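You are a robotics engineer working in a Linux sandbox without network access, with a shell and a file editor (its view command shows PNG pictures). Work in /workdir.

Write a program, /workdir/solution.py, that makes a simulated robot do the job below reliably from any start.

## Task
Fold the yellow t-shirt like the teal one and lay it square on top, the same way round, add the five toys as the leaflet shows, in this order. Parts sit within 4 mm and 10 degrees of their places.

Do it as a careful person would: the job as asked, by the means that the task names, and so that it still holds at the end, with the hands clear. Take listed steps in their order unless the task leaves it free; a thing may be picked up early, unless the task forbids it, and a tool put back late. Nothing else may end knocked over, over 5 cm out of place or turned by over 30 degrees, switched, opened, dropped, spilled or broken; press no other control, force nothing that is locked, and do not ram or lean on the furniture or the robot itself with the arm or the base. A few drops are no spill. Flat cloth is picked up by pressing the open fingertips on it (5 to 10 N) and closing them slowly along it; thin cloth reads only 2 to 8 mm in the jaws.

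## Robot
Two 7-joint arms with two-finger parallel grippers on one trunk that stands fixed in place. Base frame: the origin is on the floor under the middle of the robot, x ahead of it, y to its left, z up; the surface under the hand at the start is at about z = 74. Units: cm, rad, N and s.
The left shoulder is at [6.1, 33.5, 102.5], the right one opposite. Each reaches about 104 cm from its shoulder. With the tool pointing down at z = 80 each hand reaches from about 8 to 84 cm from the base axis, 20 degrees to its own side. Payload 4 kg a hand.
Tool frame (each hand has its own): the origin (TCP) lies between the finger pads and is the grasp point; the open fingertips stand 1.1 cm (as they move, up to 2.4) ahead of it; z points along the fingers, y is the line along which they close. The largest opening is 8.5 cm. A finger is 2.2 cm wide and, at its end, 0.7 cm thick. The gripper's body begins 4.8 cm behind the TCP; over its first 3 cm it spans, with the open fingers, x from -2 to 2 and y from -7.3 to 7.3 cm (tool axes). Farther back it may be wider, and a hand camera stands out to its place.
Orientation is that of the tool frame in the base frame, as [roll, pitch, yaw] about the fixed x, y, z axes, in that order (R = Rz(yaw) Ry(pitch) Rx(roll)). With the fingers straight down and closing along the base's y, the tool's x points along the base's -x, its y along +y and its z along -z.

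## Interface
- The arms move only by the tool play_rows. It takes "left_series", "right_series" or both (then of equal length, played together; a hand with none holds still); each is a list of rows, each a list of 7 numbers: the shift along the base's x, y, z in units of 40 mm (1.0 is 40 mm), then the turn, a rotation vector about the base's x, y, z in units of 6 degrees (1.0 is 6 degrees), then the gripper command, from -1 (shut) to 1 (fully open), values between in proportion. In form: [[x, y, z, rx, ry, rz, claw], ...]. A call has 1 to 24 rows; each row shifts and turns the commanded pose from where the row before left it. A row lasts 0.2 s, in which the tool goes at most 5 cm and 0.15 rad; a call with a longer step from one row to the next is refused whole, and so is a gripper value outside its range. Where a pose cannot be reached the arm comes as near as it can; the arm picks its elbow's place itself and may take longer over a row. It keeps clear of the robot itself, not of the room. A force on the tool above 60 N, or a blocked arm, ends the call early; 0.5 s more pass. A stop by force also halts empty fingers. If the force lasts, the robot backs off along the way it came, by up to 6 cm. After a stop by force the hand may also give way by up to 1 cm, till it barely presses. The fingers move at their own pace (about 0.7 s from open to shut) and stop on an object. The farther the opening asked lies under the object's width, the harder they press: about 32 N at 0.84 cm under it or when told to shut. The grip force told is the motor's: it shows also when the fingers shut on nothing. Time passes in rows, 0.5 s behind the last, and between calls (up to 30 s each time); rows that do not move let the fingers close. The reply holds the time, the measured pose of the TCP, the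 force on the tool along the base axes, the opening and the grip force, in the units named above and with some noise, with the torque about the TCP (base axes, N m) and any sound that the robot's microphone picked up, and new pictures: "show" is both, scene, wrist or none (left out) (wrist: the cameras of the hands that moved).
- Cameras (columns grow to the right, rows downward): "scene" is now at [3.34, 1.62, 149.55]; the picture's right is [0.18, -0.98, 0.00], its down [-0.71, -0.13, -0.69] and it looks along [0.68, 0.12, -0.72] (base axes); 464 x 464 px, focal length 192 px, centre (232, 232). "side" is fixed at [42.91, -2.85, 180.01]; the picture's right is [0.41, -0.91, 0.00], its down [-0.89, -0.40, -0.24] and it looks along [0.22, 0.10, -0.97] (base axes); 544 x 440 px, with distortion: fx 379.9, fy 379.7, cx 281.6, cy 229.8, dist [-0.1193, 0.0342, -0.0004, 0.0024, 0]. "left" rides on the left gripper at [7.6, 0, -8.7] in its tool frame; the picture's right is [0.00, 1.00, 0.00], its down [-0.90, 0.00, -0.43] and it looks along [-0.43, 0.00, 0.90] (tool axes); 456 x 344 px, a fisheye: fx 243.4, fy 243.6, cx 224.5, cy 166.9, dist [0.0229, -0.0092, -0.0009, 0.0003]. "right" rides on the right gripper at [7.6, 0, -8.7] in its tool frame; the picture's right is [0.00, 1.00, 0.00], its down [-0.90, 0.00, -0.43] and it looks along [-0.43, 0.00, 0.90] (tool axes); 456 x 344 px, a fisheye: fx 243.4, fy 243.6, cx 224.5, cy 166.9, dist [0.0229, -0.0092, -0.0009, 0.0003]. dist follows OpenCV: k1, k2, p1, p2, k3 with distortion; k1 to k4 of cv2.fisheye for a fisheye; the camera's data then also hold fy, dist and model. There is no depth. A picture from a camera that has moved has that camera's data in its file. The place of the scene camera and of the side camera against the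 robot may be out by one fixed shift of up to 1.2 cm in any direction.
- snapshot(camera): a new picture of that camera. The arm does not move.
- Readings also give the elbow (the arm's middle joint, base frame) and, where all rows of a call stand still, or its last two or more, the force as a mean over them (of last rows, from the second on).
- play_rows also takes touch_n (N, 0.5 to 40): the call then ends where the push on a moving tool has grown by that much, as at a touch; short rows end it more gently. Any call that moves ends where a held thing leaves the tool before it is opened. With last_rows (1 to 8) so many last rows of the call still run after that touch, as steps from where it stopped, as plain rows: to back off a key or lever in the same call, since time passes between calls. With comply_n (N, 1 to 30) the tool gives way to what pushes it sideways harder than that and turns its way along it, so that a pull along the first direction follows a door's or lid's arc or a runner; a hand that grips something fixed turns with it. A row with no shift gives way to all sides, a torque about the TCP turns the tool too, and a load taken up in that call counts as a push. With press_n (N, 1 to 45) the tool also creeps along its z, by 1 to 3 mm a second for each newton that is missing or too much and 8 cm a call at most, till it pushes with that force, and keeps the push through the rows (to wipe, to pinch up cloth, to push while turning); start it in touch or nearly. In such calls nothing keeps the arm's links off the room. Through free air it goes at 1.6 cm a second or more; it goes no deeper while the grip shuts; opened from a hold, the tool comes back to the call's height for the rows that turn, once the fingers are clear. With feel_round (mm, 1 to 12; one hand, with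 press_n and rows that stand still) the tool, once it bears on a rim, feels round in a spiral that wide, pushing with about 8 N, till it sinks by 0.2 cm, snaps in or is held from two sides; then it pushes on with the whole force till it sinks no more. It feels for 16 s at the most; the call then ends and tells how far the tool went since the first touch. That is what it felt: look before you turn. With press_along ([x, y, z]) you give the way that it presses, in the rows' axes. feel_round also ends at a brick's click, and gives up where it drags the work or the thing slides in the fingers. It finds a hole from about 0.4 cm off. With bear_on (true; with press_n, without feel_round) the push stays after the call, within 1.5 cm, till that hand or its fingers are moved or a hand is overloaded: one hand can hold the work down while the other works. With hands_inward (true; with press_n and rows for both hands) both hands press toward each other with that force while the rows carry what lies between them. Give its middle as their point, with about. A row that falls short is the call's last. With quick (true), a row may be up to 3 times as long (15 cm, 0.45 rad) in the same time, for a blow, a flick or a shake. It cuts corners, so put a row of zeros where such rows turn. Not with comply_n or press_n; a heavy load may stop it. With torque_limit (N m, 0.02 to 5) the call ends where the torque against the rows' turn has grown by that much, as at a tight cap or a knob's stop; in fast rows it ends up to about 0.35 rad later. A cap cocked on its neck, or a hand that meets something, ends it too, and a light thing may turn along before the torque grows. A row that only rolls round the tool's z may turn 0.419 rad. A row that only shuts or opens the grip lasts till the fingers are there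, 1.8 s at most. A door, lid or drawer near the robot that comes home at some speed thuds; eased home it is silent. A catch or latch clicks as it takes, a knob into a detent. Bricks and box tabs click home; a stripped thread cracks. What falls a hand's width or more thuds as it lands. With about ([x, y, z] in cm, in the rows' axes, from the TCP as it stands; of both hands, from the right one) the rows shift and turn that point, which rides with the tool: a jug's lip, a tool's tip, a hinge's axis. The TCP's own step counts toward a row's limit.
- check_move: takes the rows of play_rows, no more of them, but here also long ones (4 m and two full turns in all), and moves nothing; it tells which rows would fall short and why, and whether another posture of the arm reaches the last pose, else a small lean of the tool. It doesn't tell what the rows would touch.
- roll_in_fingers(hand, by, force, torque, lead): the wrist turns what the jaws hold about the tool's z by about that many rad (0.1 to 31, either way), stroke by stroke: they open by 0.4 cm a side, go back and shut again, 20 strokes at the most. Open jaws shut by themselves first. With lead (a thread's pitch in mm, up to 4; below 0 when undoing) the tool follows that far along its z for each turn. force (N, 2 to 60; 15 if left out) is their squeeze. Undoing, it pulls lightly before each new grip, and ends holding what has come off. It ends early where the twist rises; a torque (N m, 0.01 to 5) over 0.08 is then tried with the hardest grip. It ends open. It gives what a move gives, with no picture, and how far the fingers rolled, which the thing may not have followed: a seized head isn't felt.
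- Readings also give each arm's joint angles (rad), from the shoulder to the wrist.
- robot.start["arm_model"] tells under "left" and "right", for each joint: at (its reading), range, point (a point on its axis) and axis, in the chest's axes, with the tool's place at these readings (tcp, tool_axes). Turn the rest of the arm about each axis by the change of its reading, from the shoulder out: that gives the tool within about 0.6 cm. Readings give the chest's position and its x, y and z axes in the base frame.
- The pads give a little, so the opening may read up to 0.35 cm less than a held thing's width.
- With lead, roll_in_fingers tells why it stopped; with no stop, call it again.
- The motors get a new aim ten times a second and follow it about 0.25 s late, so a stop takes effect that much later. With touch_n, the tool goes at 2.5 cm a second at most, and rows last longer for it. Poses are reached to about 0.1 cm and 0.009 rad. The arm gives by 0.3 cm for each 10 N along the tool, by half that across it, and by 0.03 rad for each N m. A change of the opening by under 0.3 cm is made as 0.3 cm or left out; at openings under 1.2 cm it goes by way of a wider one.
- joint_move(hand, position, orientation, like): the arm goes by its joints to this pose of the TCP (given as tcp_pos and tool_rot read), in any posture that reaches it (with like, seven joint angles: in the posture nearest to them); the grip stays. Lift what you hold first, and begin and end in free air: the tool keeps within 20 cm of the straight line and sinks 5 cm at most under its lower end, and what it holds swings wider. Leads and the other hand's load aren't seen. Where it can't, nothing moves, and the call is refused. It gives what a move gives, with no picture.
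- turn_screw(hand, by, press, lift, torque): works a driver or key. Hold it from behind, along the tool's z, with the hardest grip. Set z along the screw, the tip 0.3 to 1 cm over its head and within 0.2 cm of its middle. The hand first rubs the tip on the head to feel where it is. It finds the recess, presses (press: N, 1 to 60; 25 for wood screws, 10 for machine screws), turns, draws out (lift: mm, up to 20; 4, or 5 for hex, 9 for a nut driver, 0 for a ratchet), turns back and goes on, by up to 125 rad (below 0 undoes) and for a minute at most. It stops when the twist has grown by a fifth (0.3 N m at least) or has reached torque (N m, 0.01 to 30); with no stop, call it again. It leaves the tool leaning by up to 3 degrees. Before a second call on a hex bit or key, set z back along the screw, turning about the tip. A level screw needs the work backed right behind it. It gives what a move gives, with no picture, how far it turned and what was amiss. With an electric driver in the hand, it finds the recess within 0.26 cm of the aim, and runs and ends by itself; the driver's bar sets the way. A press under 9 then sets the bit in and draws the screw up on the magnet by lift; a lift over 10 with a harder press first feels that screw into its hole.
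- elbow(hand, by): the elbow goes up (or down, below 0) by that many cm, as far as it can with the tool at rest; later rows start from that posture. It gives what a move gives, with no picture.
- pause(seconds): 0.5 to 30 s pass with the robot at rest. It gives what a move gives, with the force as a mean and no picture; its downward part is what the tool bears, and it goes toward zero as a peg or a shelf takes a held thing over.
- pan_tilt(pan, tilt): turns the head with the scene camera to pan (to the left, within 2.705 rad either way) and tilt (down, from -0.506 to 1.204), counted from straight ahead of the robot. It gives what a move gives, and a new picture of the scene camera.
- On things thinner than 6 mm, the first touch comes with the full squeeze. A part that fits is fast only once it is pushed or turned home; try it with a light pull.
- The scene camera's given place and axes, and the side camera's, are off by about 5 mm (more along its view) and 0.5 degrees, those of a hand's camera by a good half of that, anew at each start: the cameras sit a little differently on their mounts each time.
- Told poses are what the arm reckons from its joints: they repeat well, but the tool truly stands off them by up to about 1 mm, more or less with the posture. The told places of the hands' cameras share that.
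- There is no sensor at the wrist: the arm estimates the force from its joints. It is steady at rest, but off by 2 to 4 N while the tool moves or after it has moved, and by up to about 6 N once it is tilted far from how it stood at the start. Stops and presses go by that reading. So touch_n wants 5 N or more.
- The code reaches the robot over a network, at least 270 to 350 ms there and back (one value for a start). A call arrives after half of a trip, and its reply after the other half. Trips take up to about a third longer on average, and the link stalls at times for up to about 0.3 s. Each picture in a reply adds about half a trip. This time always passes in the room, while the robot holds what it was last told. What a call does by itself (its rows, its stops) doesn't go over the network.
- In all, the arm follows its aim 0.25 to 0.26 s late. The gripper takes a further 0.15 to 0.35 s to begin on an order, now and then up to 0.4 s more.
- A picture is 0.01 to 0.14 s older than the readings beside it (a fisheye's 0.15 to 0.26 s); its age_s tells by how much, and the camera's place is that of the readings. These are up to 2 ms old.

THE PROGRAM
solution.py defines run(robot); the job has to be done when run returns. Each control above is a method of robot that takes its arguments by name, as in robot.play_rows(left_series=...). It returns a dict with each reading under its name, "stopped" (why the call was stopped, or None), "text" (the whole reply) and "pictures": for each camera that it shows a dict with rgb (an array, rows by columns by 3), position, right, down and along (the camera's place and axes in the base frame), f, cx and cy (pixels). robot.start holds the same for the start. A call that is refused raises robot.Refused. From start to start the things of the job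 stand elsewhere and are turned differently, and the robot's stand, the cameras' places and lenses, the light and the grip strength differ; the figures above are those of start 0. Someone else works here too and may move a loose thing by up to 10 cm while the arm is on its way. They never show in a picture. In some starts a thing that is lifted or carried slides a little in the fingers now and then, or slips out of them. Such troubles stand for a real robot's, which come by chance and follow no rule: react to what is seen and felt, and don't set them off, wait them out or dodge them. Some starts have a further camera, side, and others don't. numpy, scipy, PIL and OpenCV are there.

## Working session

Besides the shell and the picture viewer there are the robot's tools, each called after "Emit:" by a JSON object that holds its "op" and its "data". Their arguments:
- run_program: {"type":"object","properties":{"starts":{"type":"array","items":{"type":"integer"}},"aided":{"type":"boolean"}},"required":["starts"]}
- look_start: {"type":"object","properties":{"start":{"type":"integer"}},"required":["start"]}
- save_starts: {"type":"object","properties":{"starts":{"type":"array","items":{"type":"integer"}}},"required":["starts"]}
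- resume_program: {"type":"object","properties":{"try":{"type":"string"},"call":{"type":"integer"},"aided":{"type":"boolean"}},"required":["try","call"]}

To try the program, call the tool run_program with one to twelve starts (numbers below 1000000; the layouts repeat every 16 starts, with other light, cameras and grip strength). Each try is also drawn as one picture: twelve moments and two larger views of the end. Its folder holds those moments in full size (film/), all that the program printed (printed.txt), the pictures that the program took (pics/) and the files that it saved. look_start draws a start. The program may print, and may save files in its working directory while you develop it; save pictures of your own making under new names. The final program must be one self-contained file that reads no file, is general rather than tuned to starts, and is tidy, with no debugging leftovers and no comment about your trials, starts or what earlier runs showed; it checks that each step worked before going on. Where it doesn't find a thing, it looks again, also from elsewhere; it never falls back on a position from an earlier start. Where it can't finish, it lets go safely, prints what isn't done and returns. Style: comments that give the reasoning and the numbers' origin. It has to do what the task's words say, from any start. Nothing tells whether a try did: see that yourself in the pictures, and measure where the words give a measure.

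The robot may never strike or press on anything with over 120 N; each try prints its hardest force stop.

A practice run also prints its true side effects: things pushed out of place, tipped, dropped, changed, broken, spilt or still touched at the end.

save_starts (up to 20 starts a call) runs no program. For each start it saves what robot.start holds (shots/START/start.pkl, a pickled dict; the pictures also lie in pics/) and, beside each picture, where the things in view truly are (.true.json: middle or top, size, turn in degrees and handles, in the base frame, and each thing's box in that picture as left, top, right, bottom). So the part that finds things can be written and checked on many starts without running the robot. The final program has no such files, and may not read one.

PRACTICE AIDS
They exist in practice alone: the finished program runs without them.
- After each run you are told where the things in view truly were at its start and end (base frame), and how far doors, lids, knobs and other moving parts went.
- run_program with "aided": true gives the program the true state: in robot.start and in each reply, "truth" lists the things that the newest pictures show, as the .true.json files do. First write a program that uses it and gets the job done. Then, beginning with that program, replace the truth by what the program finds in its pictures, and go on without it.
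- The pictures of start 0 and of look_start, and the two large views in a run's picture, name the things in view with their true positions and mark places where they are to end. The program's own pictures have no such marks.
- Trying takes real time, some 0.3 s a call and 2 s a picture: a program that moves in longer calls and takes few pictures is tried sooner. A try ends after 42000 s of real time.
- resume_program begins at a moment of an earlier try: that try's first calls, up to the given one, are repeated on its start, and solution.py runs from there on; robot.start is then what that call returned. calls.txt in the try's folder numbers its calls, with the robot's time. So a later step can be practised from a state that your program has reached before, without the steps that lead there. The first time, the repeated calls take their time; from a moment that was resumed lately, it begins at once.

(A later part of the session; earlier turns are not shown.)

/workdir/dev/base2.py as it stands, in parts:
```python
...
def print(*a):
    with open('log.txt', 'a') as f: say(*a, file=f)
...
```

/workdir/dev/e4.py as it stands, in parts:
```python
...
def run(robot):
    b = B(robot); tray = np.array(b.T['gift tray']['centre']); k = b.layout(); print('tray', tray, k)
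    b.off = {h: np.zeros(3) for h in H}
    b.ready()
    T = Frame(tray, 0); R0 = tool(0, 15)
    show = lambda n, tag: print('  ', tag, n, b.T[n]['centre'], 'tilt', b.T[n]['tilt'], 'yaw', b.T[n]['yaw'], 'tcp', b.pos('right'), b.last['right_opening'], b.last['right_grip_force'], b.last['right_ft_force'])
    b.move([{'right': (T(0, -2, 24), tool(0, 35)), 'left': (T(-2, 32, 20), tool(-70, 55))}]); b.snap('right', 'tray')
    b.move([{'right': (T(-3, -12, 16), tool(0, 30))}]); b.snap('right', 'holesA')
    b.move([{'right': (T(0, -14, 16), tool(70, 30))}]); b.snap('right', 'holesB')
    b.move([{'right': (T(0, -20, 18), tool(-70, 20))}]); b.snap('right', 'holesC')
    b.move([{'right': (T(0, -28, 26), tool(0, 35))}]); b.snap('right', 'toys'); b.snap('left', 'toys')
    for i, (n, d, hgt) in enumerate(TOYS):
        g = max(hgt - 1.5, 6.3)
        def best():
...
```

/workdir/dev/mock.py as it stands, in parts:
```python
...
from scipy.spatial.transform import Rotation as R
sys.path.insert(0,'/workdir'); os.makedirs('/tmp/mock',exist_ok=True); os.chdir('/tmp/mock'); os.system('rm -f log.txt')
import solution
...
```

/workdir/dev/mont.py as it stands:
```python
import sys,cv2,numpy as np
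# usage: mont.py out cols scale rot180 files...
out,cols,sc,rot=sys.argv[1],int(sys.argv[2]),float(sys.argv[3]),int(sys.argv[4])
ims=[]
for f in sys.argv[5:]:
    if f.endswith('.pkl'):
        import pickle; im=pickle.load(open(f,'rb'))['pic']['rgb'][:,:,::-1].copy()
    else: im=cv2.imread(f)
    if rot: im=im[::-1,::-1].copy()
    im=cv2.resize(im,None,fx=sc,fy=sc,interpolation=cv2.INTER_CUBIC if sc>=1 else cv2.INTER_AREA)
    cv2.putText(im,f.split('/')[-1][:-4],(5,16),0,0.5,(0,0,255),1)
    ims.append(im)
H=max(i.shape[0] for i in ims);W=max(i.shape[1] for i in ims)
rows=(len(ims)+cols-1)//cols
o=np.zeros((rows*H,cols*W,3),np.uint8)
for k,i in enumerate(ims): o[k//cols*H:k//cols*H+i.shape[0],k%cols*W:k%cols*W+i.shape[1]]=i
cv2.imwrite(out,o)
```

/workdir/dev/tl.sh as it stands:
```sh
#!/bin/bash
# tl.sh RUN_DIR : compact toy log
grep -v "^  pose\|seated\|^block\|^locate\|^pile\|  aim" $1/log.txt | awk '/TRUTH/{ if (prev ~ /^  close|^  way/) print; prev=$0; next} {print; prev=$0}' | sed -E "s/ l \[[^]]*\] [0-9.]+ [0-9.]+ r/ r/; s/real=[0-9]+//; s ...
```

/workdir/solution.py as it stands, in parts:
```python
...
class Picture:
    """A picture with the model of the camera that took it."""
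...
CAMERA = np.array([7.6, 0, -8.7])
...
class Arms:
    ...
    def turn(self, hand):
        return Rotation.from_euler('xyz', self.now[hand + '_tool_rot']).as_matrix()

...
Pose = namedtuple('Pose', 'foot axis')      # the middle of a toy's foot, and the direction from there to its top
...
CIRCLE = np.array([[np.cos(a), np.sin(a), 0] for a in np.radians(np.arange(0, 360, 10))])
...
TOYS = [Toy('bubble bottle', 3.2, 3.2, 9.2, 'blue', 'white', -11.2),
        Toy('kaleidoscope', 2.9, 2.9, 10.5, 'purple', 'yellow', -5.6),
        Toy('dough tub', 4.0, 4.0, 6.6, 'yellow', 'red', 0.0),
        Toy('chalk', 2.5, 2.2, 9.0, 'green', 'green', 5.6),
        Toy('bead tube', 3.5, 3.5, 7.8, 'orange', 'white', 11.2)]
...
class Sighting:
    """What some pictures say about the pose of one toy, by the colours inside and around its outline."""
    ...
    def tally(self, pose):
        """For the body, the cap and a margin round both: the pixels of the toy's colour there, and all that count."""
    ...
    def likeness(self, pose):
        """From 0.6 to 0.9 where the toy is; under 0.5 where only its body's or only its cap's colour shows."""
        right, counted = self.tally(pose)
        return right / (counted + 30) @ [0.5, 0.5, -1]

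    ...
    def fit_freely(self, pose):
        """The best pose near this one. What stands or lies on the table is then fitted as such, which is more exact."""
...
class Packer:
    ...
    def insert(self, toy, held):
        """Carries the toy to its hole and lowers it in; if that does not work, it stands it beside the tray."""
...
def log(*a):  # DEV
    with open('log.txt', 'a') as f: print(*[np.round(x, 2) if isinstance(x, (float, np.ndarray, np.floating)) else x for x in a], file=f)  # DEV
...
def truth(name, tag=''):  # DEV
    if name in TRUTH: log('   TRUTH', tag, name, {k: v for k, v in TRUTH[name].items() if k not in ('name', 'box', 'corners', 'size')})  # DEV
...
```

Emit:
{"op": "run_program", "data": {"starts": [0,1,3,14,15,10,4,5,6,8,9,12], "aided": true}}

```text
start 0: the program ran to its end; ended at 419 s after 219 calls; force stops 0; side effects: none; picture: runs/016_start0/film.png
truly, at the start (base frame, cm): yellow t-shirt middle [77.9, 41.2, 74.2], its own corners (two of the hem, then the upper outer ends) [[54.2, 25.4, 74.2], [55.4, 58.7, 74.2], [90.2, 66.0, 74.3], [88.5, 15.6, 74.3]], the middle of its top edge [98.1, 40.5, 74.2], 100% lying open; bubble bottle middle [62.8, -26.8, 78.6], turned 46.0 degrees; kaleidoscope middle [76.6, -32.7, 79.2], turned 96.0 degrees; dough tub middle [51.0, -34.8, 77.3], turned 103.0 degrees; sidewalk chalk middle [72.3, -27.2, 78.5], turned -17.0 degrees; bead tube middle [64.9, -35.9, 77.9], turned -39.0 degrees; folded teal t-shirt middle [64.9, -2.3, 75.4], turned -90.0 degrees; gift tray middle [65.0, -5.5, 75.8], turned -90.0 degrees
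truly, at the end (base frame, cm): yellow t-shirt middle [77.9, 41.2, 74.2], its own corners (two of the hem, then the upper outer ends) [[54.2, 25.4, 74.2], [55.4, 58.7, 74.2], [90.2, 66.0, 74.3], [88.5, 15.6, 74.3]], the middle of its top edge [98.1, 40.5, 74.2], 100% lying open; bubble bottle middle [53.7, -17.7, 79.0], turned 46.0 degrees; kaleidoscope middle [59.4, -17.6, 79.6], turned 96.0 degrees; dough tub middle [65.0, -17.6, 77.7], turned 145.0 degrees; sidewalk chalk middle [70.6, -17.8, 78.9], turned -18.0 degrees; bead tube middle [76.3, -17.7, 78.3], turned -39.0 degrees; gift tray middle [65.0, -5.5, 75.8], turned -90.0 degrees; folded teal t-shirt middle [64.9, -2.3, 75.4], turned -90.0 degrees; gift tray leaflet middle [97.6, -9.5, 87.3], turned -102.0 degrees
DONE

start 1: the program ran to its end; ended at 302 s after 159 calls; force stops 0; side effects: none; picture: runs/016_start1/film.png
truly, at the start (base frame, cm): yellow t-shirt middle [68.3, 42.2, 74.2], its own corners (two of the hem, then the upper outer ends) [[48.4, 21.8, 74.2], [42.6, 54.6, 74.2], [75.2, 69.1, 74.3], [84.0, 19.4, 74.3]], the middle of its top edge [88.3, 45.8, 74.2], 100% lying open; bubble bottle middle [49.7, -26.0, 78.6], turned -110.0 degrees; kaleidoscope middle [56.4, -28.3, 79.2], turned 142.0 degrees; dough tub middle [55.9, -39.9, 77.3], turned -31.0 degrees; sidewalk chalk middle [44.0, -27.5, 78.5], turned -125.0 degrees; bead tube middle [39.0, -38.1, 77.9], turned -78.0 degrees; folded teal t-shirt middle [54.9, -2.3, 75.4], turned -90.0 degrees; gift tray middle [55.0, -5.5, 75.8], turned -90.0 degrees
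truly, at the end (base frame, cm): yellow t-shirt middle [68.3, 42.2, 74.2], its own corners (two of the hem, then the upper outer ends) [[48.4, 21.8, 74.2], [42.6, 54.6, 74.2], [75.2, 69.1, 74.3], [84.0, 19.4, 74.3]], the middle of its top edge [88.3, 45.8, 74.2], 100% lying open; bubble bottle middle [43.8, -17.8, 79.0], turned -110.0 degrees; kaleidoscope middle [49.4, -17.7, 79.6], turned 141.0 degrees; dough tub middle [55.1, -17.8, 77.7], turned -32.0 degrees; sidewalk chalk middle [60.5, -17.7, 78.9], turned -125.0 degrees; bead tube middle [66.2, -17.8, 78.3], turned -79.0 degrees; gift tray middle [55.0, -5.5, 75.8], turned -90.0 degrees; folded teal t-shirt middle [54.9, -2.3, 75.4], turned -90.0 degrees; gift tray leaflet middle [87.0, -12.2, 87.3], turned -101.0 degrees
DONE

start 3: the program ran to its end; ended at 295 s after 159 calls; force stops 0; side effects: none; picture: runs/016_start3/film.png
truly, at the start (base frame, cm): yellow t-shirt middle [67.3, 39.9, 74.2], its own corners (two of the hem, then the upper outer ends) [[45.5, 21.4, 74.2], [42.9, 54.6, 74.2], [76.8, 65.9, 74.3], [80.7, 15.6, 74.3]], the middle of its top edge [87.5, 41.5, 74.2], 100% lying open; bubble bottle middle [60.3, -37.1, 78.6], turned 83.0 degrees; kaleidoscope middle [53.8, -25.4, 79.2], turned -126.0 degrees; dough tub middle [47.9, -36.4, 77.3], turned -126.0 degrees; sidewalk chalk middle [60.3, -25.9, 78.5], turned -13.0 degrees; bead tube middle [43.6, -27.5, 77.9], turned -107.0 degrees; folded teal t-shirt middle [54.9, -2.3, 75.4], turned -90.0 degrees; smoke stack middle [74.0, -64.5, 75.5], turned -90.0 degrees; gift tray middle [55.0, -5.5, 75.8], turned -90.0 degrees; engine boiler middle [67.0, -71.8, 76.7], turned -84.0 degrees; engine cab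 middle [75.0, -72.5, 76.3], turned -98.0 degrees
truly, at the end (base frame, cm): yellow t-shirt middle [67.3, 39.9, 74.2], its own corners (two of the hem, then the upper outer ends) [[45.5, 21.4, 74.2], [42.9, 54.6, 74.2], [76.8, 65.9, 74.3], [80.7, 15.6, 74.3]], the middle of its top edge [87.5, 41.5, 74.2], 100% lying open; bubble bottle middle [43.8, -17.7, 79.0], turned 82.0 degrees; kaleidoscope middle [49.5, -17.7, 79.6], turned -126.0 degrees; dough tub middle [55.1, -17.8, 77.7], turned -126.0 degrees; sidewalk chalk middle [60.6, -17.7, 78.9], turned -13.0 degrees; bead tube middle [66.3, -17.8, 78.3], turned -107.0 degrees; gift tray middle [55.0, -5.5, 75.8], turned -90.0 degrees; folded teal t-shirt middle [54.9, -2.3, 75.4], turned -90.0 degrees; gift tray leaflet middle [92.8, -10.5, 87.3], turned -88.0 degrees
DONE

start 14: the program ran to its end; ended at 322 s after 161 calls; force stops 0; side effects: none; picture: runs/016_start14/film.png
truly, at the start (base frame, cm): yellow t-shirt middle [58.8, 33.3, 74.2], its own corners (two of the hem, then the upper outer ends) [[38.1, 13.7, 74.2], [33.6, 46.6, 74.2], [66.7, 59.9, 74.3], [73.6, 9.9, 74.3]], the middle of its top edge [78.9, 36.1, 74.2], 100% lying open; bubble bottle middle [58.5, -50.2, 78.6], turned -57.0 degrees; kaleidoscope middle [61.1, -36.0, 79.2], turned -2.0 degrees; dough tub middle [41.4, -36.5, 77.3], turned 140.0 degrees; sidewalk chalk middle [34.9, -37.6, 78.5], turned 15.0 degrees; bead tube middle [50.1, -44.8, 77.9], turned 120.0 degrees; folded teal t-shirt middle [49.9, -12.3, 75.4], turned -90.0 degrees; smoke stack middle [69.0, -74.5, 75.5], turned -90.0 degrees; gift tray middle [50.0, -15.5, 75.8], turned -90.0 degrees; engine boiler middle [62.0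, -81.8, 76.7], turned -84.0 degrees; gift tray leaflet middle [82.6, -24.2, 87.3], turned -99.0 degrees; engine cab middle [70.0, -82.5, 76.3], turned -98.0 degrees
truly, at the end (base frame, cm): yellow t-shirt middle [58.8, 33.3, 74.2], its own corners (two of the hem, then the upper outer ends) [[38.1, 13.7, 74.2], [33.6, 46.6, 74.2], [66.7, 59.9, 74.3], [73.6, 9.9, 74.3]], the middle of its top edge [78.9, 36.1, 74.2], 100% lying open; bubble bottle middle [38.8, -27.8, 79.0], turned -57.0 degrees; kaleidoscope middle [44.5, -27.7, 79.6], turned -1.0 degrees; dough tub middle [50.1, -27.7, 77.7], turned 126.0 degrees; sidewalk chalk middle [55.6, -27.7, 78.9], turned 0.0 degrees; bead tube middle [61.2, -27.7, 78.3], turned 120.0 degrees; gift tray middle [50.0, -15.5, 75.8], turned -90.0 degrees; folded teal t-shirt middle [49.9, -12.3, 75.4], turned -90.0 degrees; gift tray leaflet middle [82.6, -24.2, 87.3], turned -99.0 degrees
DONE

start 15: the program ran to its end; ended at 312 s after 159 calls; force stops 0; side effects: none; picture: runs/016_start15/film.png
truly, at the start (base frame, cm): yellow t-shirt middle [64.4, 29.7, 74.2], its own corners (two of the hem, then the upper outer ends) [[43.2, 10.6, 74.2], [39.6, 43.7, 74.2], [73.1, 56.0, 74.3], [78.5, 5.9, 74.3]], the middle of its top edge [84.6, 31.9, 74.2], 100% lying open; bubble bottle middle [48.7, -44.6, 78.6], turned 177.0 degrees; kaleidoscope middle [68.2, -49.3, 79.2], turned 10.0 degrees; dough tub middle [41.5, -48.0, 77.3], turned 76.0 degrees; sidewalk chalk middle [71.7, -43.6, 78.5], turned 67.0 degrees; bead tube middle [57.5, -47.8, 77.9], turned -150.0 degrees; folded teal t-shirt middle [54.9, -17.3, 75.4], turned -90.0 degrees; gift tray middle [55.0, -20.5, 75.8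], turned -90.0 degrees
truly, at the end (base frame, cm): yellow t-shirt middle [64.4, 29.7, 74.2], its own corners (two of the hem, then the upper outer ends) [[43.2, 10.6, 74.2], [39.6, 43.7, 74.2], [73.1, 56.0, 74.3], [78.5, 5.9, 74.3]], the middle of its top edge [84.6, 31.9, 74.2], 100% lying open; bubble bottle middle [43.8, -32.8, 79.0], turned 177.0 degrees; kaleidoscope middle [49.5, -32.8, 79.6], turned 10.0 degrees; dough tub middle [55.1, -32.8, 77.7], turned 77.0 degrees; sidewalk chalk middle [60.6, -32.9, 78.9], turned 127.0 degrees; bead tube middle [66.3, -32.8, 78.3], turned -153.0 degrees; gift tray middle [55.0, -20.5, 75.8], turned -90.0 degrees; folded teal t-shirt middle [54.9, -17.3, 75.4], turned -90.0 degrees; gift tray leaflet middle [88.1, -30.3, 87.3], turned -82.0 degrees
DONE

start 10: the program ran to its end; ended at 294 s after 159 calls; force stops 0; side effects: none; picture: runs/016_start10/film.png
truly, at the start (base frame, cm): yellow t-shirt middle [65.6, 34.9, 74.2], its own corners (two of the hem, then the upper outer ends) [[44.0, 16.2, 74.2], [41.1, 49.4, 74.2], [74.8, 61.0, 74.3], [79.2, 10.7, 74.3]], the middle of its top edge [85.8, 36.6, 74.2], 100% lying open; bubble bottle middle [43.9, -43.9, 78.6], turned 7.0 degrees; kaleidoscope middle [59.9, -39.1, 79.2], turned -76.0 degrees; dough tub middle [69.2, -39.3, 77.3], turned -31.0 degrees; sidewalk chalk middle [49.1, -33.2, 78.5], turned -129.0 degrees; bead tube middle [55.1, -31.6, 77.9], turned -43.0 degrees; smoke stack middle [74.0, -69.5, 75.5], turned -90.0 degrees; engine boiler middle [67.0, -76.8, 76.7], turned -84.0 degrees; folded teal t-shirt middle [54.9, -7.3, 75.4], turned -90.0 degrees; engine cab middle [75.0, -77.5, 76.3], turned -98.0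 degrees; gift tray middle [55.0, -10.5, 75.8], turned -90.0 degrees
truly, at the end (base frame, cm): yellow t-shirt middle [65.6, 34.9, 74.2], its own corners (two of the hem, then the upper outer ends) [[44.0, 16.2, 74.2], [41.1, 49.4, 74.2], [74.8, 61.0, 74.3], [79.2, 10.7, 74.3]], the middle of its top edge [85.8, 36.6, 74.2], 100% lying open; bubble bottle middle [43.8, -22.9, 79.0], turned 8.0 degrees; kaleidoscope middle [49.4, -22.9, 79.6], turned -77.0 degrees; dough tub middle [55.0, -22.8, 77.7], turned 13.0 degrees; sidewalk chalk middle [60.6, -22.8, 78.9], turned -129.0 degrees; bead tube middle [66.3, -22.9, 78.3], turned -43.0 degrees; gift tray middle [55.0, -10.5, 75.8], turned -90.0 degrees; folded teal t-shirt middle [54.9, -7.3, 75.4], turned -90.0 degrees; gift tray leaflet middle [91.8, -18.4, 87.3], turned -95.0 degrees
DONE

start 4: the program ran to its end; ended at 897 s after 476 calls; force stops 0; side effects: none; picture: runs/016_start4/film.png
truly, at the start (base frame, cm): yellow t-shirt middle [65.6, 42.5, 74.2], its own corners (two of the hem, then the upper outer ends) [[42.8, 25.4, 74.2], [42.1, 58.6, 74.2], [76.5, 68.0, 74.3], [77.7, 17.6, 74.3]], the middle of its top edge [85.9, 43.0, 74.2], 100% lying open; bubble bottle middle [55.7, -39.6, 78.6], turned -25.0 degrees; kaleidoscope middle [64.1, -25.6, 79.2], turned 54.0 degrees; dough tub middle [46.0, -35.2, 77.3], turned 38.0 degrees; sidewalk chalk middle [70.8, -31.2, 78.5], turned 23.0 degrees; bead tube middle [55.1, -27.9, 77.9], turned 155.0 degrees; folded teal t-shirt middle [54.9, -2.3, 75.4], turned -90.0 degrees; gift tray middle [55.0, -5.5, 75.8], turned -90.0 degrees
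truly, at the end (base frame, cm): yellow t-shirt middle [65.6, 42.5, 74.2], its own corners (two of the hem, then the upper outer ends) [[42.8, 25.4, 74.2], [42.1, 58.6, 74.2], [76.5, 68.0, 74.3], [77.7, 17.6, 74.3]], the middle of its top edge [85.9, 43.0, 74.2], 100% lying open; bubble bottle middle [43.7, -17.7, 79.0], turned 63.0 degrees; kaleidoscope middle [49.5, -17.8, 79.6], turned -123.0 degrees; dough tub middle [55.1, -17.8, 77.7], turned 12.0 degrees; sidewalk chalk middle [60.5, -17.7, 78.9], turned 46.0 degrees; bead tube middle [66.1, -17.7, 78.3], turned -21.0 degrees; gift tray middle [55.0, -5.5, 75.8], turned -90.0 degrees; folded teal t-shirt middle [54.9, -2.3, 75.4], turned -90.0 degrees; gift tray leaflet middle [90.3, -8.2, 87.3], turned -85.0 degrees
DONE

start 5: the program ran to its end; ended at 353 s after 158 calls; force stops 0; side effects: none; picture: runs/016_start5/film.png
truly, at the start (base frame, cm): yellow t-shirt middle [72.8, 36.1, 74.2], its own corners (two of the hem, then the upper outer ends) [[50.2, 18.8, 74.2], [49.1, 52.0, 74.2], [83.5, 61.7, 74.3], [85.1, 11.3, 74.3]], the middle of its top edge [93.1, 36.8, 74.2], 100% lying open; bubble bottle middle [75.5, -45.8, 78.6], turned 70.0 degrees; kaleidoscope middle [46.2, -46.8, 79.2], turned 7.0 degrees; dough tub middle [58.5, -46.2, 77.3], turned 87.0 degrees; sidewalk chalk middle [54.5, -39.2, 78.5], turned -77.0 degrees; bead tube middle [73.0, -38.0, 77.9], turned 54.0 degrees; folded teal t-shirt middle [59.9, -12.3, 75.4], turned -90.0 degrees; gift tray middle [60.0, -15.5, 75.8], turned -90.0 degrees
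truly, at the end (base frame, cm): yellow t-shirt middle [72.8, 36.1, 74.2], its own corners (two of the hem, then the upper outer ends) [[50.2, 18.8, 74.2], [49.1, 52.0, 74.2], [83.5, 61.7, 74.3], [85.1, 11.3, 74.3]], the middle of its top edge [93.1, 36.8, 74.2], 100% lying open; bubble bottle middle [48.7, -27.8, 79.0], turned -3.0 degrees; kaleidoscope middle [48.1, -42.7, 75.5], turned -15.0 degrees; dough tub middle [58.5, -46.2, 77.3], turned 87.0 degrees; sidewalk chalk middle [54.5, -39.2, 78.5], turned -77.0 degrees; bead tube middle [73.0, -38.0, 77.9], turned 54.0 degrees; engine boiler middle [72.0, -81.8, 76.7], turned -84.0 degrees; smoke stack middle [79.0, -74.5, 75.5], turned -90.0 degrees; engine cab middle [80.0, -82.5, 76.3], turned -98.0 degrees; blue wagon middle [89.0, -81.9, 75.5], turned -94.0 degrees; purple wagon middle [85.5, -96.4, 75.5], turned -87.0 degrees; orange wagon middle [94.5, -97.9, 75.5], turned -92.0 degrees
FAILED the kaleidoscope is not to be found

start 6: the program ran to its end; ended at 1036 s after 496 calls; force stops 0; side effects: none; picture: runs/016_start6/film.png
truly, at the start (base frame, cm): yellow t-shirt middle [72.9, 40.0, 74.2], its own corners (two of the hem, then the upper outer ends) [[53.6, 19.0, 74.2], [46.9, 51.6, 74.2], [79.0, 67.0, 74.3], [89.2, 17.5, 74.3]], the middle of its top edge [92.7, 44.0, 74.2], 100% lying open; bubble bottle middle [69.4, -32.5, 78.6], turned -29.0 degrees; kaleidoscope middle [54.0, -36.0, 79.2], turned 122.0 degrees; dough tub middle [45.6, -32.4, 77.3], turned -59.0 degrees; sidewalk chalk middle [61.5, -30.1, 78.5], turned -133.0 degrees; bead tube middle [66.4, -40.9, 77.9], turned -54.0 degrees; gift tray middle [60.0, -10.5, 75.8], turned -90.0 degrees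; folded teal t-shirt middle [59.9, -7.3, 75.4], turned -90.0 degrees; gift tray leaflet middle [89.8, -19.9, 87.3], turned -84.0 degrees
truly, at the end (base frame, cm): yellow t-shirt middle [72.9, 40.0, 74.2], its own corners (two of the hem, then the upper outer ends) [[53.6, 19.0, 74.2], [46.9, 51.6, 74.2], [79.0, 67.0, 74.3], [89.2, 17.5, 74.3]], the middle of its top edge [92.7, 44.0, 74.2], 100% lying open; bubble bottle middle [48.7, -22.8, 79.0], turned -123.0 degrees; kaleidoscope middle [54.5, -22.7, 79.6], turned 10.0 degrees; dough tub middle [60.1, -22.8, 77.7], turned -34.0 degrees; sidewalk chalk middle [65.5, -22.7, 78.9], turned -174.0 degrees; bead tube middle [71.2, -22.7, 78.3], turned -153.0 degrees; gift tray middle [60.0, -10.5, 75.8], turned -90.0 degrees; folded teal t-shirt middle [59.9, -7.3, 75.4], turned -90.0 degrees; gift tray leaflet middle [89.8, -19.9, 87.3], turned -84.0 degrees
DONE

start 8: the program ran to its end; ended at 904 s after 432 calls; force stops 0; side effects: none; picture: runs/016_start8/film.png
truly, at the start (base frame, cm): yellow t-shirt middle [66.7, 29.1, 74.2], its own corners (two of the hem, then the upper outer ends) [[42.9, 13.4, 74.2], [44.3, 46.7, 74.2], [79.2, 53.8, 74.3], [77.1, 3.4, 74.3]], the middle of its top edge [87.0, 28.3, 74.2], 100% lying open; bubble bottle middle [53.3, -46.8, 78.6], turned 110.0 degrees; kaleidoscope middle [63.5, -40.4, 79.2], turned -35.0 degrees; dough tub middle [65.3, -48.2, 77.3], turned 132.0 degrees; sidewalk chalk middle [65.1, -34.8, 78.5], turned 180.0 degrees; bead tube middle [46.2, -48.8, 77.9], turned 55.0 degrees; folded teal t-shirt middle [59.9, -12.3, 75.4], turned -90.0 degrees; gift tray middle [60.0, -15.5, 75.8], turned -90.0 degrees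; smoke stack middle [79.0, -74.5, 75.5], turned -90.0 degrees; engine boiler middle [72.0, -81.8, 76.7], turned -84.0 degrees
truly, at the end (base frame, cm): yellow t-shirt middle [66.7, 29.1, 74.2], its own corners (two of the hem, then the upper outer ends) [[42.9, 13.4, 74.2], [44.3, 46.7, 74.2], [79.2, 53.8, 74.3], [77.1, 3.4, 74.3]], the middle of its top edge [87.0, 28.3, 74.2], 100% lying open; bubble bottle middle [48.9, -27.8, 79.0], turned -153.0 degrees; kaleidoscope middle [54.5, -27.8, 79.6], turned 50.0 degrees; dough tub middle [60.1, -27.8, 77.7], turned -164.0 degrees; sidewalk chalk middle [65.6, -27.7, 78.9], turned 26.0 degrees; bead tube middle [71.3, -27.8, 78.3], turned -168.0 degrees; gift tray middle [60.0, -15.5, 75.8], turned -90.0 degrees; folded teal t-shirt middle [59.9, -12.3, 75.4], turned -90.0 degrees; gift tray leaflet middle [93.2, -23.7, 87.3], turned -86.0 degrees
DONE

start 9: the program ran to its end; ended at 965 s after 455 calls; force stops 0; side effects: none; picture: runs/016_start9/film.png
truly, at the start (base frame, cm): yellow t-shirt middle [73.8, 36.0, 74.2], its own corners (two of the hem, then the upper outer ends) [[50.2, 20.0, 74.2], [51.1, 53.3, 74.2], [86.0, 60.9, 74.3], [84.5, 10.5, 74.3]], the middle of its top edge [94.1, 35.4, 74.2], 100% lying open; bubble bottle middle [50.0, -30.4, 78.6], turned 4.0 degrees; kaleidoscope middle [59.1, -33.3, 79.2], turned 80.0 degrees; dough tub middle [64.9, -41.5, 77.3], turned -106.0 degrees; sidewalk chalk middle [72.1, -37.7, 78.5], turned -121.0 degrees; bead tube middle [79.3, -43.6, 77.9], turned -14.0 degrees; folded teal t-shirt middle [59.9, -7.3, 75.4], turned -90.0 degrees; gift tray middle [60.0, -10.5, 75.8], turned -90.0 degrees
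truly, at the end (base frame, cm): yellow t-shirt middle [73.8, 36.0, 74.2], its own corners (two of the hem, then the upper outer ends) [[50.2, 20.0, 74.2], [51.1, 53.3, 74.2], [86.0, 60.9, 74.3], [84.5, 10.5, 74.3]], the middle of its top edge [94.1, 35.4, 74.2], 100% lying open; bubble bottle middle [48.8, -22.8, 79.0], turned -93.0 degrees; kaleidoscope middle [54.5, -22.7, 79.6], turned 7.0 degrees; dough tub middle [60.1, -22.7, 77.7], turned 168.0 degrees; sidewalk chalk middle [65.6, -22.7, 78.9], turned 134.0 degrees; bead tube middle [71.3, -22.7, 78.3], turned -72.0 degrees; gift tray middle [60.0, -10.4, 75.8], turned -90.0 degrees; folded teal t-shirt middle [59.9, -7.3, 75.4], turned -90.0 degrees; gift tray leaflet middle [91.7, -16.9, 87.3], turned -84.0 degrees
DONE

start 12: the program ran to its end; ended at 634 s after 361 calls; force stops 0; side effects: none; picture: runs/016_start12/film.png
truly, at the start (base frame, cm): yellow t-shirt middle [56.4, 43.8, 74.2], its own corners (two of the hem, then the upper outer ends) [[32.2, 28.7, 74.2], [34.4, 61.9, 74.2], [69.5, 68.2, 74.3], [66.2, 17.9, 74.3]], the middle of its top edge [76.6, 42.4, 74.2], 100% lying open; bubble bottle middle [36.9, -30.4, 78.6], turned 52.0 degrees; kaleidoscope middle [43.7, -30.7, 79.2], turned -13.0 degrees; dough tub middle [63.3, -26.4, 77.3], turned -156.0 degrees; sidewalk chalk middle [59.1, -33.3, 78.5], turned 97.0 degrees; bead tube middle [53.4, -26.1, 77.9], turned -117.0 degrees; folded teal t-shirt middle [49.9, -2.3, 75.4], turned -90.0 degrees; gift tray middle [50.0, -5.5, 75.8], turned -90.0 degrees
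truly, at the end (base frame, cm): yellow t-shirt middle [56.4, 43.8, 74.2], its own corners (two of the hem, then the upper outer ends) [[32.2, 28.7, 74.2], [34.4, 61.9, 74.2], [69.5, 68.2, 74.3], [66.2, 17.9, 74.3]], the middle of its top edge [76.6, 42.4, 74.2], 100% lying open; bubble bottle middle [38.7, -17.8, 79.0], turned 123.0 degrees; kaleidoscope middle [44.2, -17.7, 79.6], turned -12.0 degrees; dough tub middle [49.8, -17.7, 77.7], turned -155.0 degrees; sidewalk chalk middle [55.5, -17.7, 78.9], turned 98.0 degrees; bead tube middle [61.2, -17.8, 78.3], turned -162.0 degrees; gift tray middle [50.0, -5.5, 75.8], turned -90.0 degrees; folded teal t-shirt middle [49.8, -2.3, 75.4], turned -90.0 degrees; gift tray leaflet middle [83.8, -14.6, 87.3], turned -102.0 degrees
DONE
```

```bash
cd /workdir; grep -v "TRUTH\|seated" runs/016_start5/log.txt | tail -25 | cut -c1-200; ls runs/016_start5 | tail -16; echo; dev/tl.sh runs/016_start0 150 | grep -v TRUTH
```

```text
  grasp [ 70.04 -45.89  81.7 ] [180. -15.   0.] 0.0
  grip t=204.2 real=603 l [ 54.8  24.  101.6] 8.53 0.0 r [ 70.1 -45.9  81.8] 3.12 16.5
  body end 7.3 3.12 [ 70.1  -45.91  81.74]
  way 0.11 [ 70.1  -45.91  82.75] [ 58.02 -34.9   82.75] [ 58.02 -34.9   86.55] [ 48.83 -27.9   86.55]
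  body end 7.3 3.12 [ 57.91 -34.92  86.41]
  stopped stopped in row 10 (right hand): the force on the tool changed by as much as was asked; the commanded pose now lies on the row's line, as far along as the tool got
  in 0.23 t=218.2 real=658 l [ 54.8  24.  101.6] 8.53 0.1 r [ 48.8 -28.   82.2] 3.12 15.2
block [ 60.  -27.9  74. ] -0.02 0.63
  pose kaleidoscope [ 45.98 -47.07  79.25] [0. 0. 1.] 0.75
  pose dough tub [ 58.49 -46.41  77.3 ] [0. 0. 1.] 0.85
  pose chalk [ 54.49 -39.26  78.5 ] [0. 0. 1.] 0.87
  pose bead tube [ 72.95 -38.08  77.9 ] [0. 0. 1.] 0.84
  close kaleidoscope [ 46.17 -46.89  79.25] [0. 0. 1.] 0.8
  grasp [ 46.17 -46.89  83.  ] [180. -15.   0.] 0.0
  grip t=253.6 real=753 l [ 54.8  24.  101.6] 8.53 0.0 r [ 46.2 -46.9  83. ] 2.88 21.5
  body end 8.4 2.88 [ 46.19 -46.89  83.  ]
  SABOTAGE topple
  stopped stopped in row 1 (right hand): the force on the tool changed by as much as was asked; the commanded pose now lies on the row's line, as far along as the tool got
  travel by joints ['right hand out of reach, approached as far as the arm can: row 17 (row 17: joint 7 at its end (1 is at the shoulder); short by 0.8 cm and 0.087 rad)']
block [ 59.99 -27.84  74.  ] -0.17 0.61
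  pose kaleidoscope
  pose dough tub [ 58.5  -46.38  77.3 ] [0. 0. 1.] 0.72
  pose chalk [ 54.44 -39.31  78.5 ] [0. 0. 1.] 0.66
  pose bead tube [ 72.92 -38.04  77.9 ] [0. 0. 1.] 0.73
failed t=351.1 real=1059 l [ 54.8  24.  101.6] 8.53 0.1 r [ 66.3 -78.  102.9] 8.32 0.1
s023_look_right.pkl
s024_look_right.pkl
s025_hover_right.pkl
s026_held_right.pkl
s027_look_right.pkl
s028_look_right.pkl
s029_look_right.pkl
s030_look_right.pkl
s031_look_right.pkl
s032_look_right.pkl
s033_look_right.pkl
s034_look_right.pkl
s035_look_right.pkl
s036_look_right.pkl
s037_failed_scene.pkl
solution.py

calibrate [-0.22 -0.21 -0.15] [0.65 0.59 0.63] [ 65.05 -17.74  73.9   65.03 -17.75  74.05  65.05 -17.7   74.05] [-0.04, -0.03, -0.09]
  close bubble bottle [ 62.87 -26.74  78.6 ] [0. 0. 1.] 0.77
  grasp [ 62.87 -26.74  81.7 ] [180. -15.   0.] 0.0
  grip t=78.3  r [ 62.8 -26.8  81.8] 3.12 12.2
  body end 7.3 3.12 [ 62.82 -26.79  81.75]
  way 0.06 [ 62.82 -26.79  82.75] [ 56.96 -24.69  82.75] [ 56.96 -24.69  86.55] [ 53.77 -17.68  86.55]
  body end 7.3 3.12 [ 57.   -24.68  86.52]
  in 0.19 t=91.7  r [ 53.7 -17.7  82.1] 3.12 12.4
  close kaleidoscope [ 76.64 -32.64  79.25] [0. 0. 1.] 0.83
  grasp [ 76.64 -32.64  83.  ] [180. -15.   0.] 0.0
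  grip t=127.5  r [ 76.6 -32.7  83. ] 2.88 17.9
  body end 8.4 2.88 [ 76.62 -32.71  82.99]
  way 0.11 [ 76.62 -32.71  83.99] [ 59.97 -29.69  83.99] [ 59.97 -29.69  87.79] [ 59.4  -17.69  87.79]
  body end 8.4 2.88 [ 59.96 -29.66  87.76]
  in 0.18 t=141.3  r [ 59.4 -17.7  83.4] 2.88 18.4
  close dough tub [ 51.03 -34.8   77.3 ] [0. 0. 1.] 0.75
  grasp [ 51.03 -34.8   79.9 ] [180. -15.   0.] 0.0
  grip t=178.6  r [ 51.1 -34.8  79.8] 3.96 18.5
  body end 4.2 3.96 [ 51.08 -34.81  79.85]
  way 0.1 [ 51.08 -34.81  80.85] [ 60.06 -29.7   80.85] [ 60.06 -29.7   84.65] [ 65.11 -17.72  84.65]
  body end 4.4 3.76 [ 60.04 -29.73  84.66]
  in 3.78 t=191.4  r [ 65.1 -17.7  83.8] 3.72 17.1
  body end 4.4 3.72 [ 65.09 -17.73  83.88]
  in 3.81 t=196.5  r [ 65.1 -17.4  83.9] 3.72 16.4
  body end 4.4 3.72 [ 65.13 -17.4   83.86]
  in 3.73 t=202.2  r [ 65.2 -18.   83.8] 3.72 16.0
  body end 0.0 3.72 [ 65.17 -18.01  83.75]
  close dough tub [ 65.88 -17.69  78.4 ] [0.88 0.01 0.48] 0.78
  grasp [ 67.4  -17.67  80.16] [180.    -3.68   0.64] 0.59
  grip t=244.8  r [ 67.4 -17.7  80.2] 3.92 18.6
  stand 0.14 0.15 [ 67.45 -17.66  84.18] [ 59.32 -30.08  84.18] [ 59.32 -30.08  80.53] [180.   -65.33  29.79]
  stood t=252.4  r [ 59.4 -30.   79.5] 3.92 18.5
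  close dough tub [ 59.99 -29.69  77.3 ] [0. 0. 1.] 0.7
  grasp [ 59.99 -29.69  79.9 ] [180. -15.   0.] 0.0
  grip t=289.3  r [ 60.  -29.7  80. ] 4.0 18.1
  body end 4.3 4.0 [ 60.03 -29.73  79.95]
  way 0.08 [ 60.03 -29.73  80.95] [ 60.02 -29.68  80.95] [ 60.02 -29.68  84.75] [ 65.07 -17.7   84.75]
  body end 4.3 4.0 [ 60.03 -29.64  84.63]
  in 0.17 t=302.9  r [ 65.  -17.6  80.3] 4.0 18.2
  close chalk [ 72.37 -27.16  78.5 ] [0. 0. 1.] 0.85
  grasp [ 72.37 -27.16  81.5 ] [180. -15.   0.] 0.0
  grip t=337.7  r [ 72.4 -27.1  81.5] 2.35 18.2
  body end 11.8 2.35 [ 72.38 -27.14  81.47]
  way 0.05 [ 72.38 -27.14  82.47] [ 72.01 -24.71  82.47] [ 72.01 -24.71  86.27] [ 70.64 -17.71  86.27]
  body end 11.8 2.35 [ 71.97 -24.7   86.32]
  in 0.21 t=349.8  r [ 70.7 -17.7  81.9] 2.35 17.4
  close bead tube [ 64.91 -35.88  77.9 ] [0. 0. 1.] 0.72
  grasp [ 64.91 -35.88  80.3 ] [180. -15.   0.] 0.0
  grip t=384.8  r [ 65.  -35.9  80.4] 3.48 19.0
  body end 5.5 3.48 [ 64.96 -35.88  80.36]
  way 0.08 [ 64.96 -35.88  81.36] [ 75.06 -24.75  81.36] [ 75.06 -24.75  85.16] [ 76.29 -17.76  85.16]
  body end 5.4 3.48 [ 75.   -24.77  85.19]
  in 0.18 t=398.4  r [ 76.4 -17.7  80.7] 3.48 18.6
DONE t=417.9  r [ 60.  -17.7  91.9] 8.52 0.0
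```

```bash
cd /workdir; python3 dev/mont.py /tmp/a.png 4 1 0 runs/016_start5/s027_look_right.pkl runs/016_start5/s028_look_right.pkl runs/016_start5/s029_look_right.pkl runs/016_start5/s030_look_right.pkl runs/016_start5/s034_look_right.pkl $(ls runs/016_start0/*held*.pkl | sed -n '5,9p') ; ls runs/016_start0/*held*.pkl | sed -n '5,9p'; grep -A1 "body end" runs/016_start0/log.txt | sed -n '13,26p' | cut -c1-200; for s in 1 3 14 15 10; do echo == $s; dev/tl.sh runs/016_start$s 150 | grep "body end\|  in \|stand\|travel\|set down" | awk '{printf "%s | ", ($1=="body" ? $3" "$4 : $1" "$2)}'; echo; done
```

```text
runs/016_start0/s023_held_right.pkl
runs/016_start0/s024_held_right.pkl
runs/016_start0/s026_held_right.pkl
runs/016_start0/s027_held_right.pkl
runs/016_start0/s028_held_right.pkl
  body end 4.2 3.96 [ 51.08 -34.81  79.85]
   TRUTH  dough tub {'centre': [51.0, -34.8, 77.3], 'yaw': 103.0, 'tilt': 0, 'foot_top_z': [74.0, 80.6]}
--
  body end 4.4 3.76 [ 60.04 -29.73  84.66]
   TRUTH  dough tub {'centre': [58.7, -29.7, 81.1], 'yaw': 122.0, 'tilt': 1, 'foot_top_z': [77.7, 84.4]}
--
  body end 4.4 3.72 [ 65.09 -17.73  83.88]
   TRUTH  dough tub {'centre': [63.6, -17.7, 80.3], 'yaw': 122.0, 'tilt': 3, 'foot_top_z': [76.9, 83.7]}
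--
  body end 4.4 3.72 [ 65.13 -17.4   83.86]
   TRUTH  dough tub {'centre': [63.6, -17.4, 80.3], 'yaw': 122.0, 'tilt': 4, 'foot_top_z': [76.9, 83.8]}
--
  body end 0.0 3.72 [ 65.17 -18.01  83.75]
   TRUTH  dough tub {'centre': [63.5, -18.0, 80.3], 'yaw': 122.0, 'tilt': 6, 'foot_top_z': [76.7, 83.8]}
== 1
7.4 3.13 | 7.4 3.13 | in 0.21 | 8.4 2.88 | 8.4 2.88 | in 0.21 | 4.3 3.99 | 4.3 3.99 | in 0.19 | 11.4 2.35 | 11.4 2.35 | in 0.18 | 5.7 3.49 | 5.7 3.49 | in 0.21 | 
== 3
7.5 3.08 | 7.5 3.08 | in 0.18 | 8.5 2.89 | 8.5 2.89 | in 0.19 | 4.4 4.02 | 4.4 4.02 | in 0.22 | 11.1 2.38 | 11.4 2.38 | in 0.22 | 6.0 3.47 | 5.8 3.47 | in 0.21 | 
== 14
7.3 3.13 | 7.3 3.13 | in 0.16 | 8.5 2.89 | 8.5 2.89 | in 0.19 | 4.4 4.01 | 4.4 4.01 | in 0.17 | 11.7 2.35 | 11.7 2.35 | in 0.18 | 5.7 3.47 | 5.7 3.47 | in 0.19 | 
== 15
7.4 3.13 | 7.4 3.13 | in 0.17 | 8.5 2.87 | 8.6 2.87 | in 0.20 | 4.3 4.0 | 4.4 4.0 | in 0.21 | 11.9 2.35 | 11.8 2.35 | in 0.19 | 5.9 3.48 | 5.8 3.48 | in 0.56 | 
== 10
7.6 3.1 | 7.6 3.1 | in 0.21 | 8.6 2.88 | 8.6 2.88 | in 0.22 | 4.9 3.96 | 5.0 3.96 | in 0.21 | 11.9 2.38 | 11.9 2.38 | in 0.18 | 5.9 3.49 | 5.9 3.49 | in 0.22 | 
```

View /tmp/a.png

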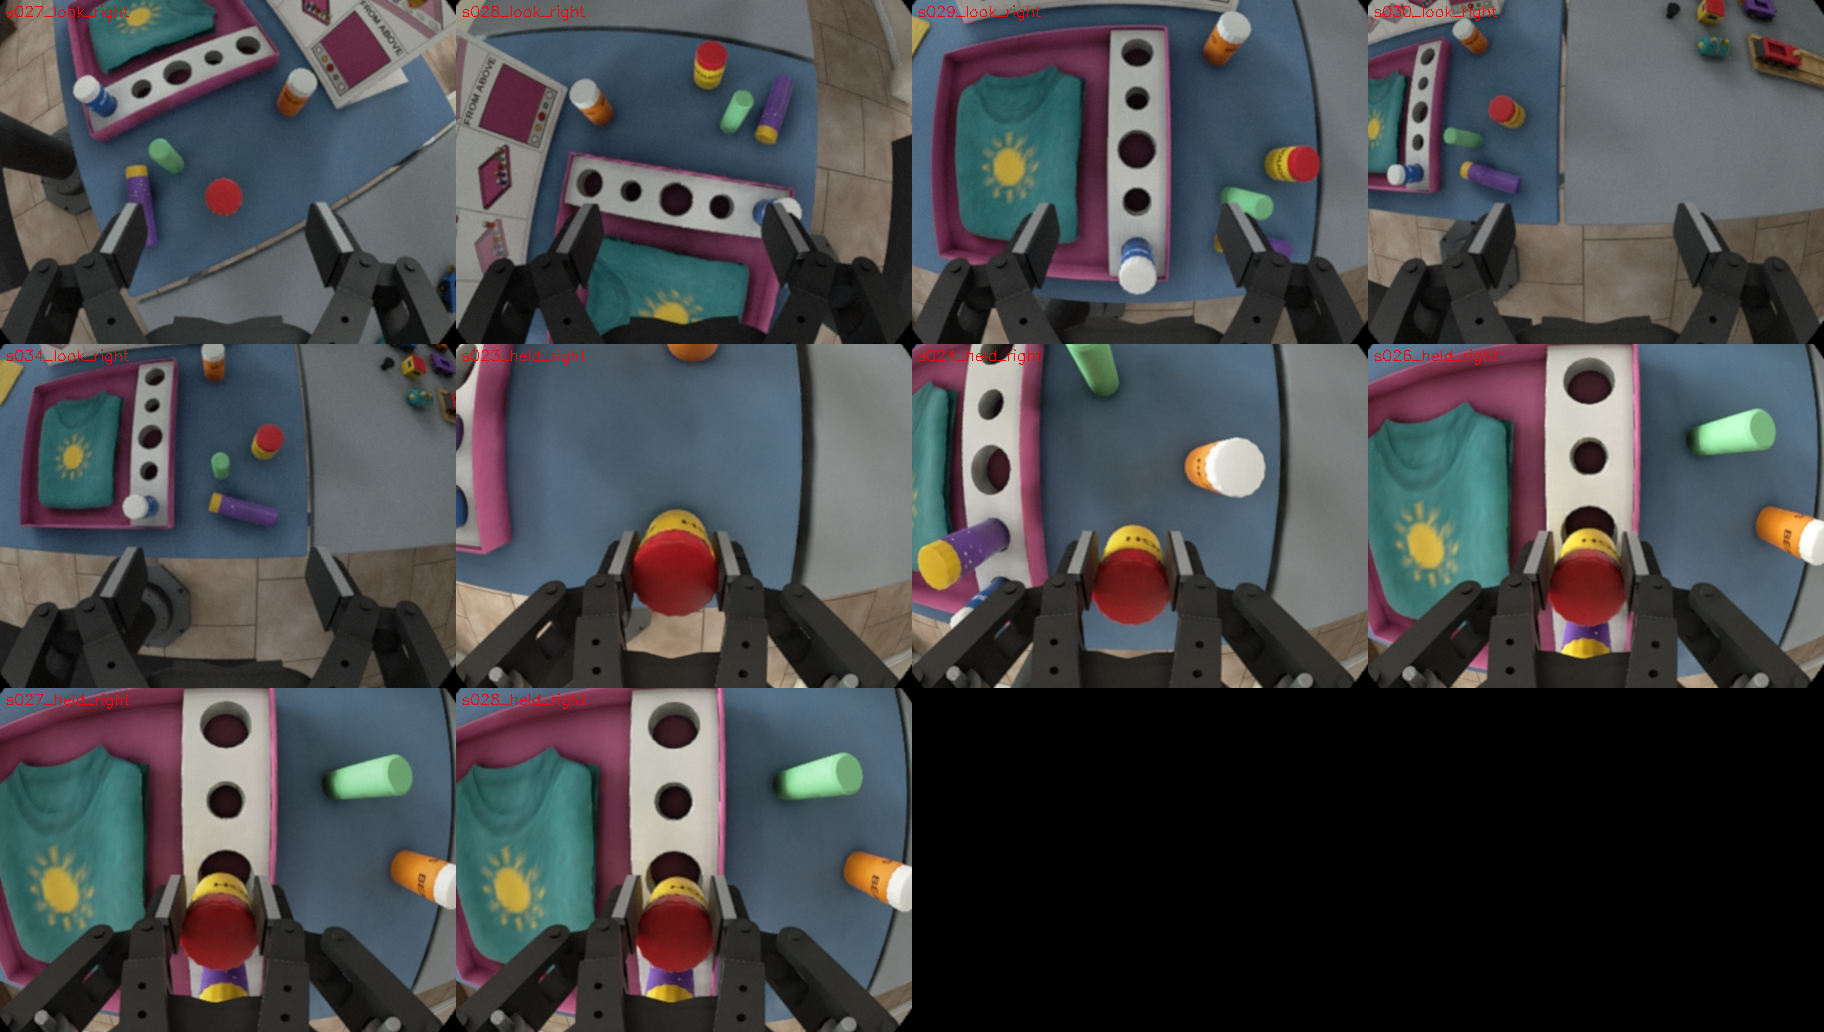

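```bash
cd /workdir; cat > /tmp/lib.py <<'E'
import sys,pickle,glob,numpy as np,os
sys.path.insert(0,'/workdir'); os.makedirs('/tmp/mock',exist_ok=True); os.chdir('/tmp/mock')
import solution as S
from solution import *
np.set_printoptions(precision=2,suppress=True)
def load(f,cam=None):
    d=pickle.load(open(f,'rb')); p=Picture(d['pic']); now=d['reply'].get('now')
    p.truth={t['name'].replace('sidewalk ',''):t for t in d['truth'] or []}
    if now:
        p.at=np.array(now['right_tcp_pos']); p.turn=Rotation.from_euler('xyz',now['right_tool_rot']).as_matrix(); p.opening=now['right_opening']
        if cam is not None: p.position=p.at+p.turn@cam
    return p
def camera(run):
    l=[l for l in open(run+'/log.txt') if l.startswith('calibrate')][-1]
    err=np.array(l.split('[')[1].split(']')[0].split(),float)
    p=load(sorted(glob.glob(run+'/*look*pkl'))[2]); return CAMERA-p.turn.T@p.axes@err
E
cat > /tmp/t1.py <<'E'
exec(open('/tmp/lib.py').read())
run='/workdir/runs/016_start5'; cam=camera(run)
ps=[load(f'{run}/s0{n}_look_right.pkl',cam) for n in (27,28,29)]
toy=TOYS[1]; print(ps[1].truth[toy.name])
s=Sighting(toy,ps)
mid=np.array(ps[1].truth[toy.name]['centre'])
best=max((Pose(mid-a*toy.height/2,a) for a in CIRCLE),key=s.likeness); print(best,s.likeness(best),s.tally(best))
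f=s.fit_freely(best); print(f,s.likeness(f),s.tally(f))
for p in ps:
    s=Sighting(toy,[p]); print(s.likeness(f),s.tally(f))
for p,xy in ((ps[1],(320,100)),(ps[1],(310,135)),(ps[0],(142,200)),(ps[0],(137,172))): print(p.hsv[xy[1],xy[0]])
E
python3 /tmp/t1.py
```

```text
{'name': 'kaleidoscope', 'centre': [48.1, -42.7, 75.5], 'size': [2.9, 2.9, 10.5], 'yaw': -15.0, 'tilt': 90, 'foot_top_z': [73.7, 77.2]}
Pose(foot=array([ 46.3 , -47.63,  75.5 ]), axis=array([0.34, 0.94, 0.  ])) 0.6889895339428477 [[2192.41  537.26  151.14]
 [2774.97  693.4  2035.78]]
Pose(foot=array([ 46.57, -47.83,  75.45]), axis=array([0.28, 0.96, 0.  ])) 0.7726662570043523 [[2319.75  596.21   28.63]
 [2890.92  735.23 2017.24]]
0.7929083316879435 [[ 991.14  206.91   10.17]
 [1148.42  237.04  646.22]]
0.803127117022446 [[1024.58  305.13   15.8 ]
 [1129.7   371.78  832.04]]
0.5008909109327122 [[304.04  84.17   2.65]
 [612.8  126.41 538.98]]
[265.6    0.47   0.42]
[46.18  0.74  0.64]
[267.73   0.44   0.42]
[44.76  0.7   0.69]
```

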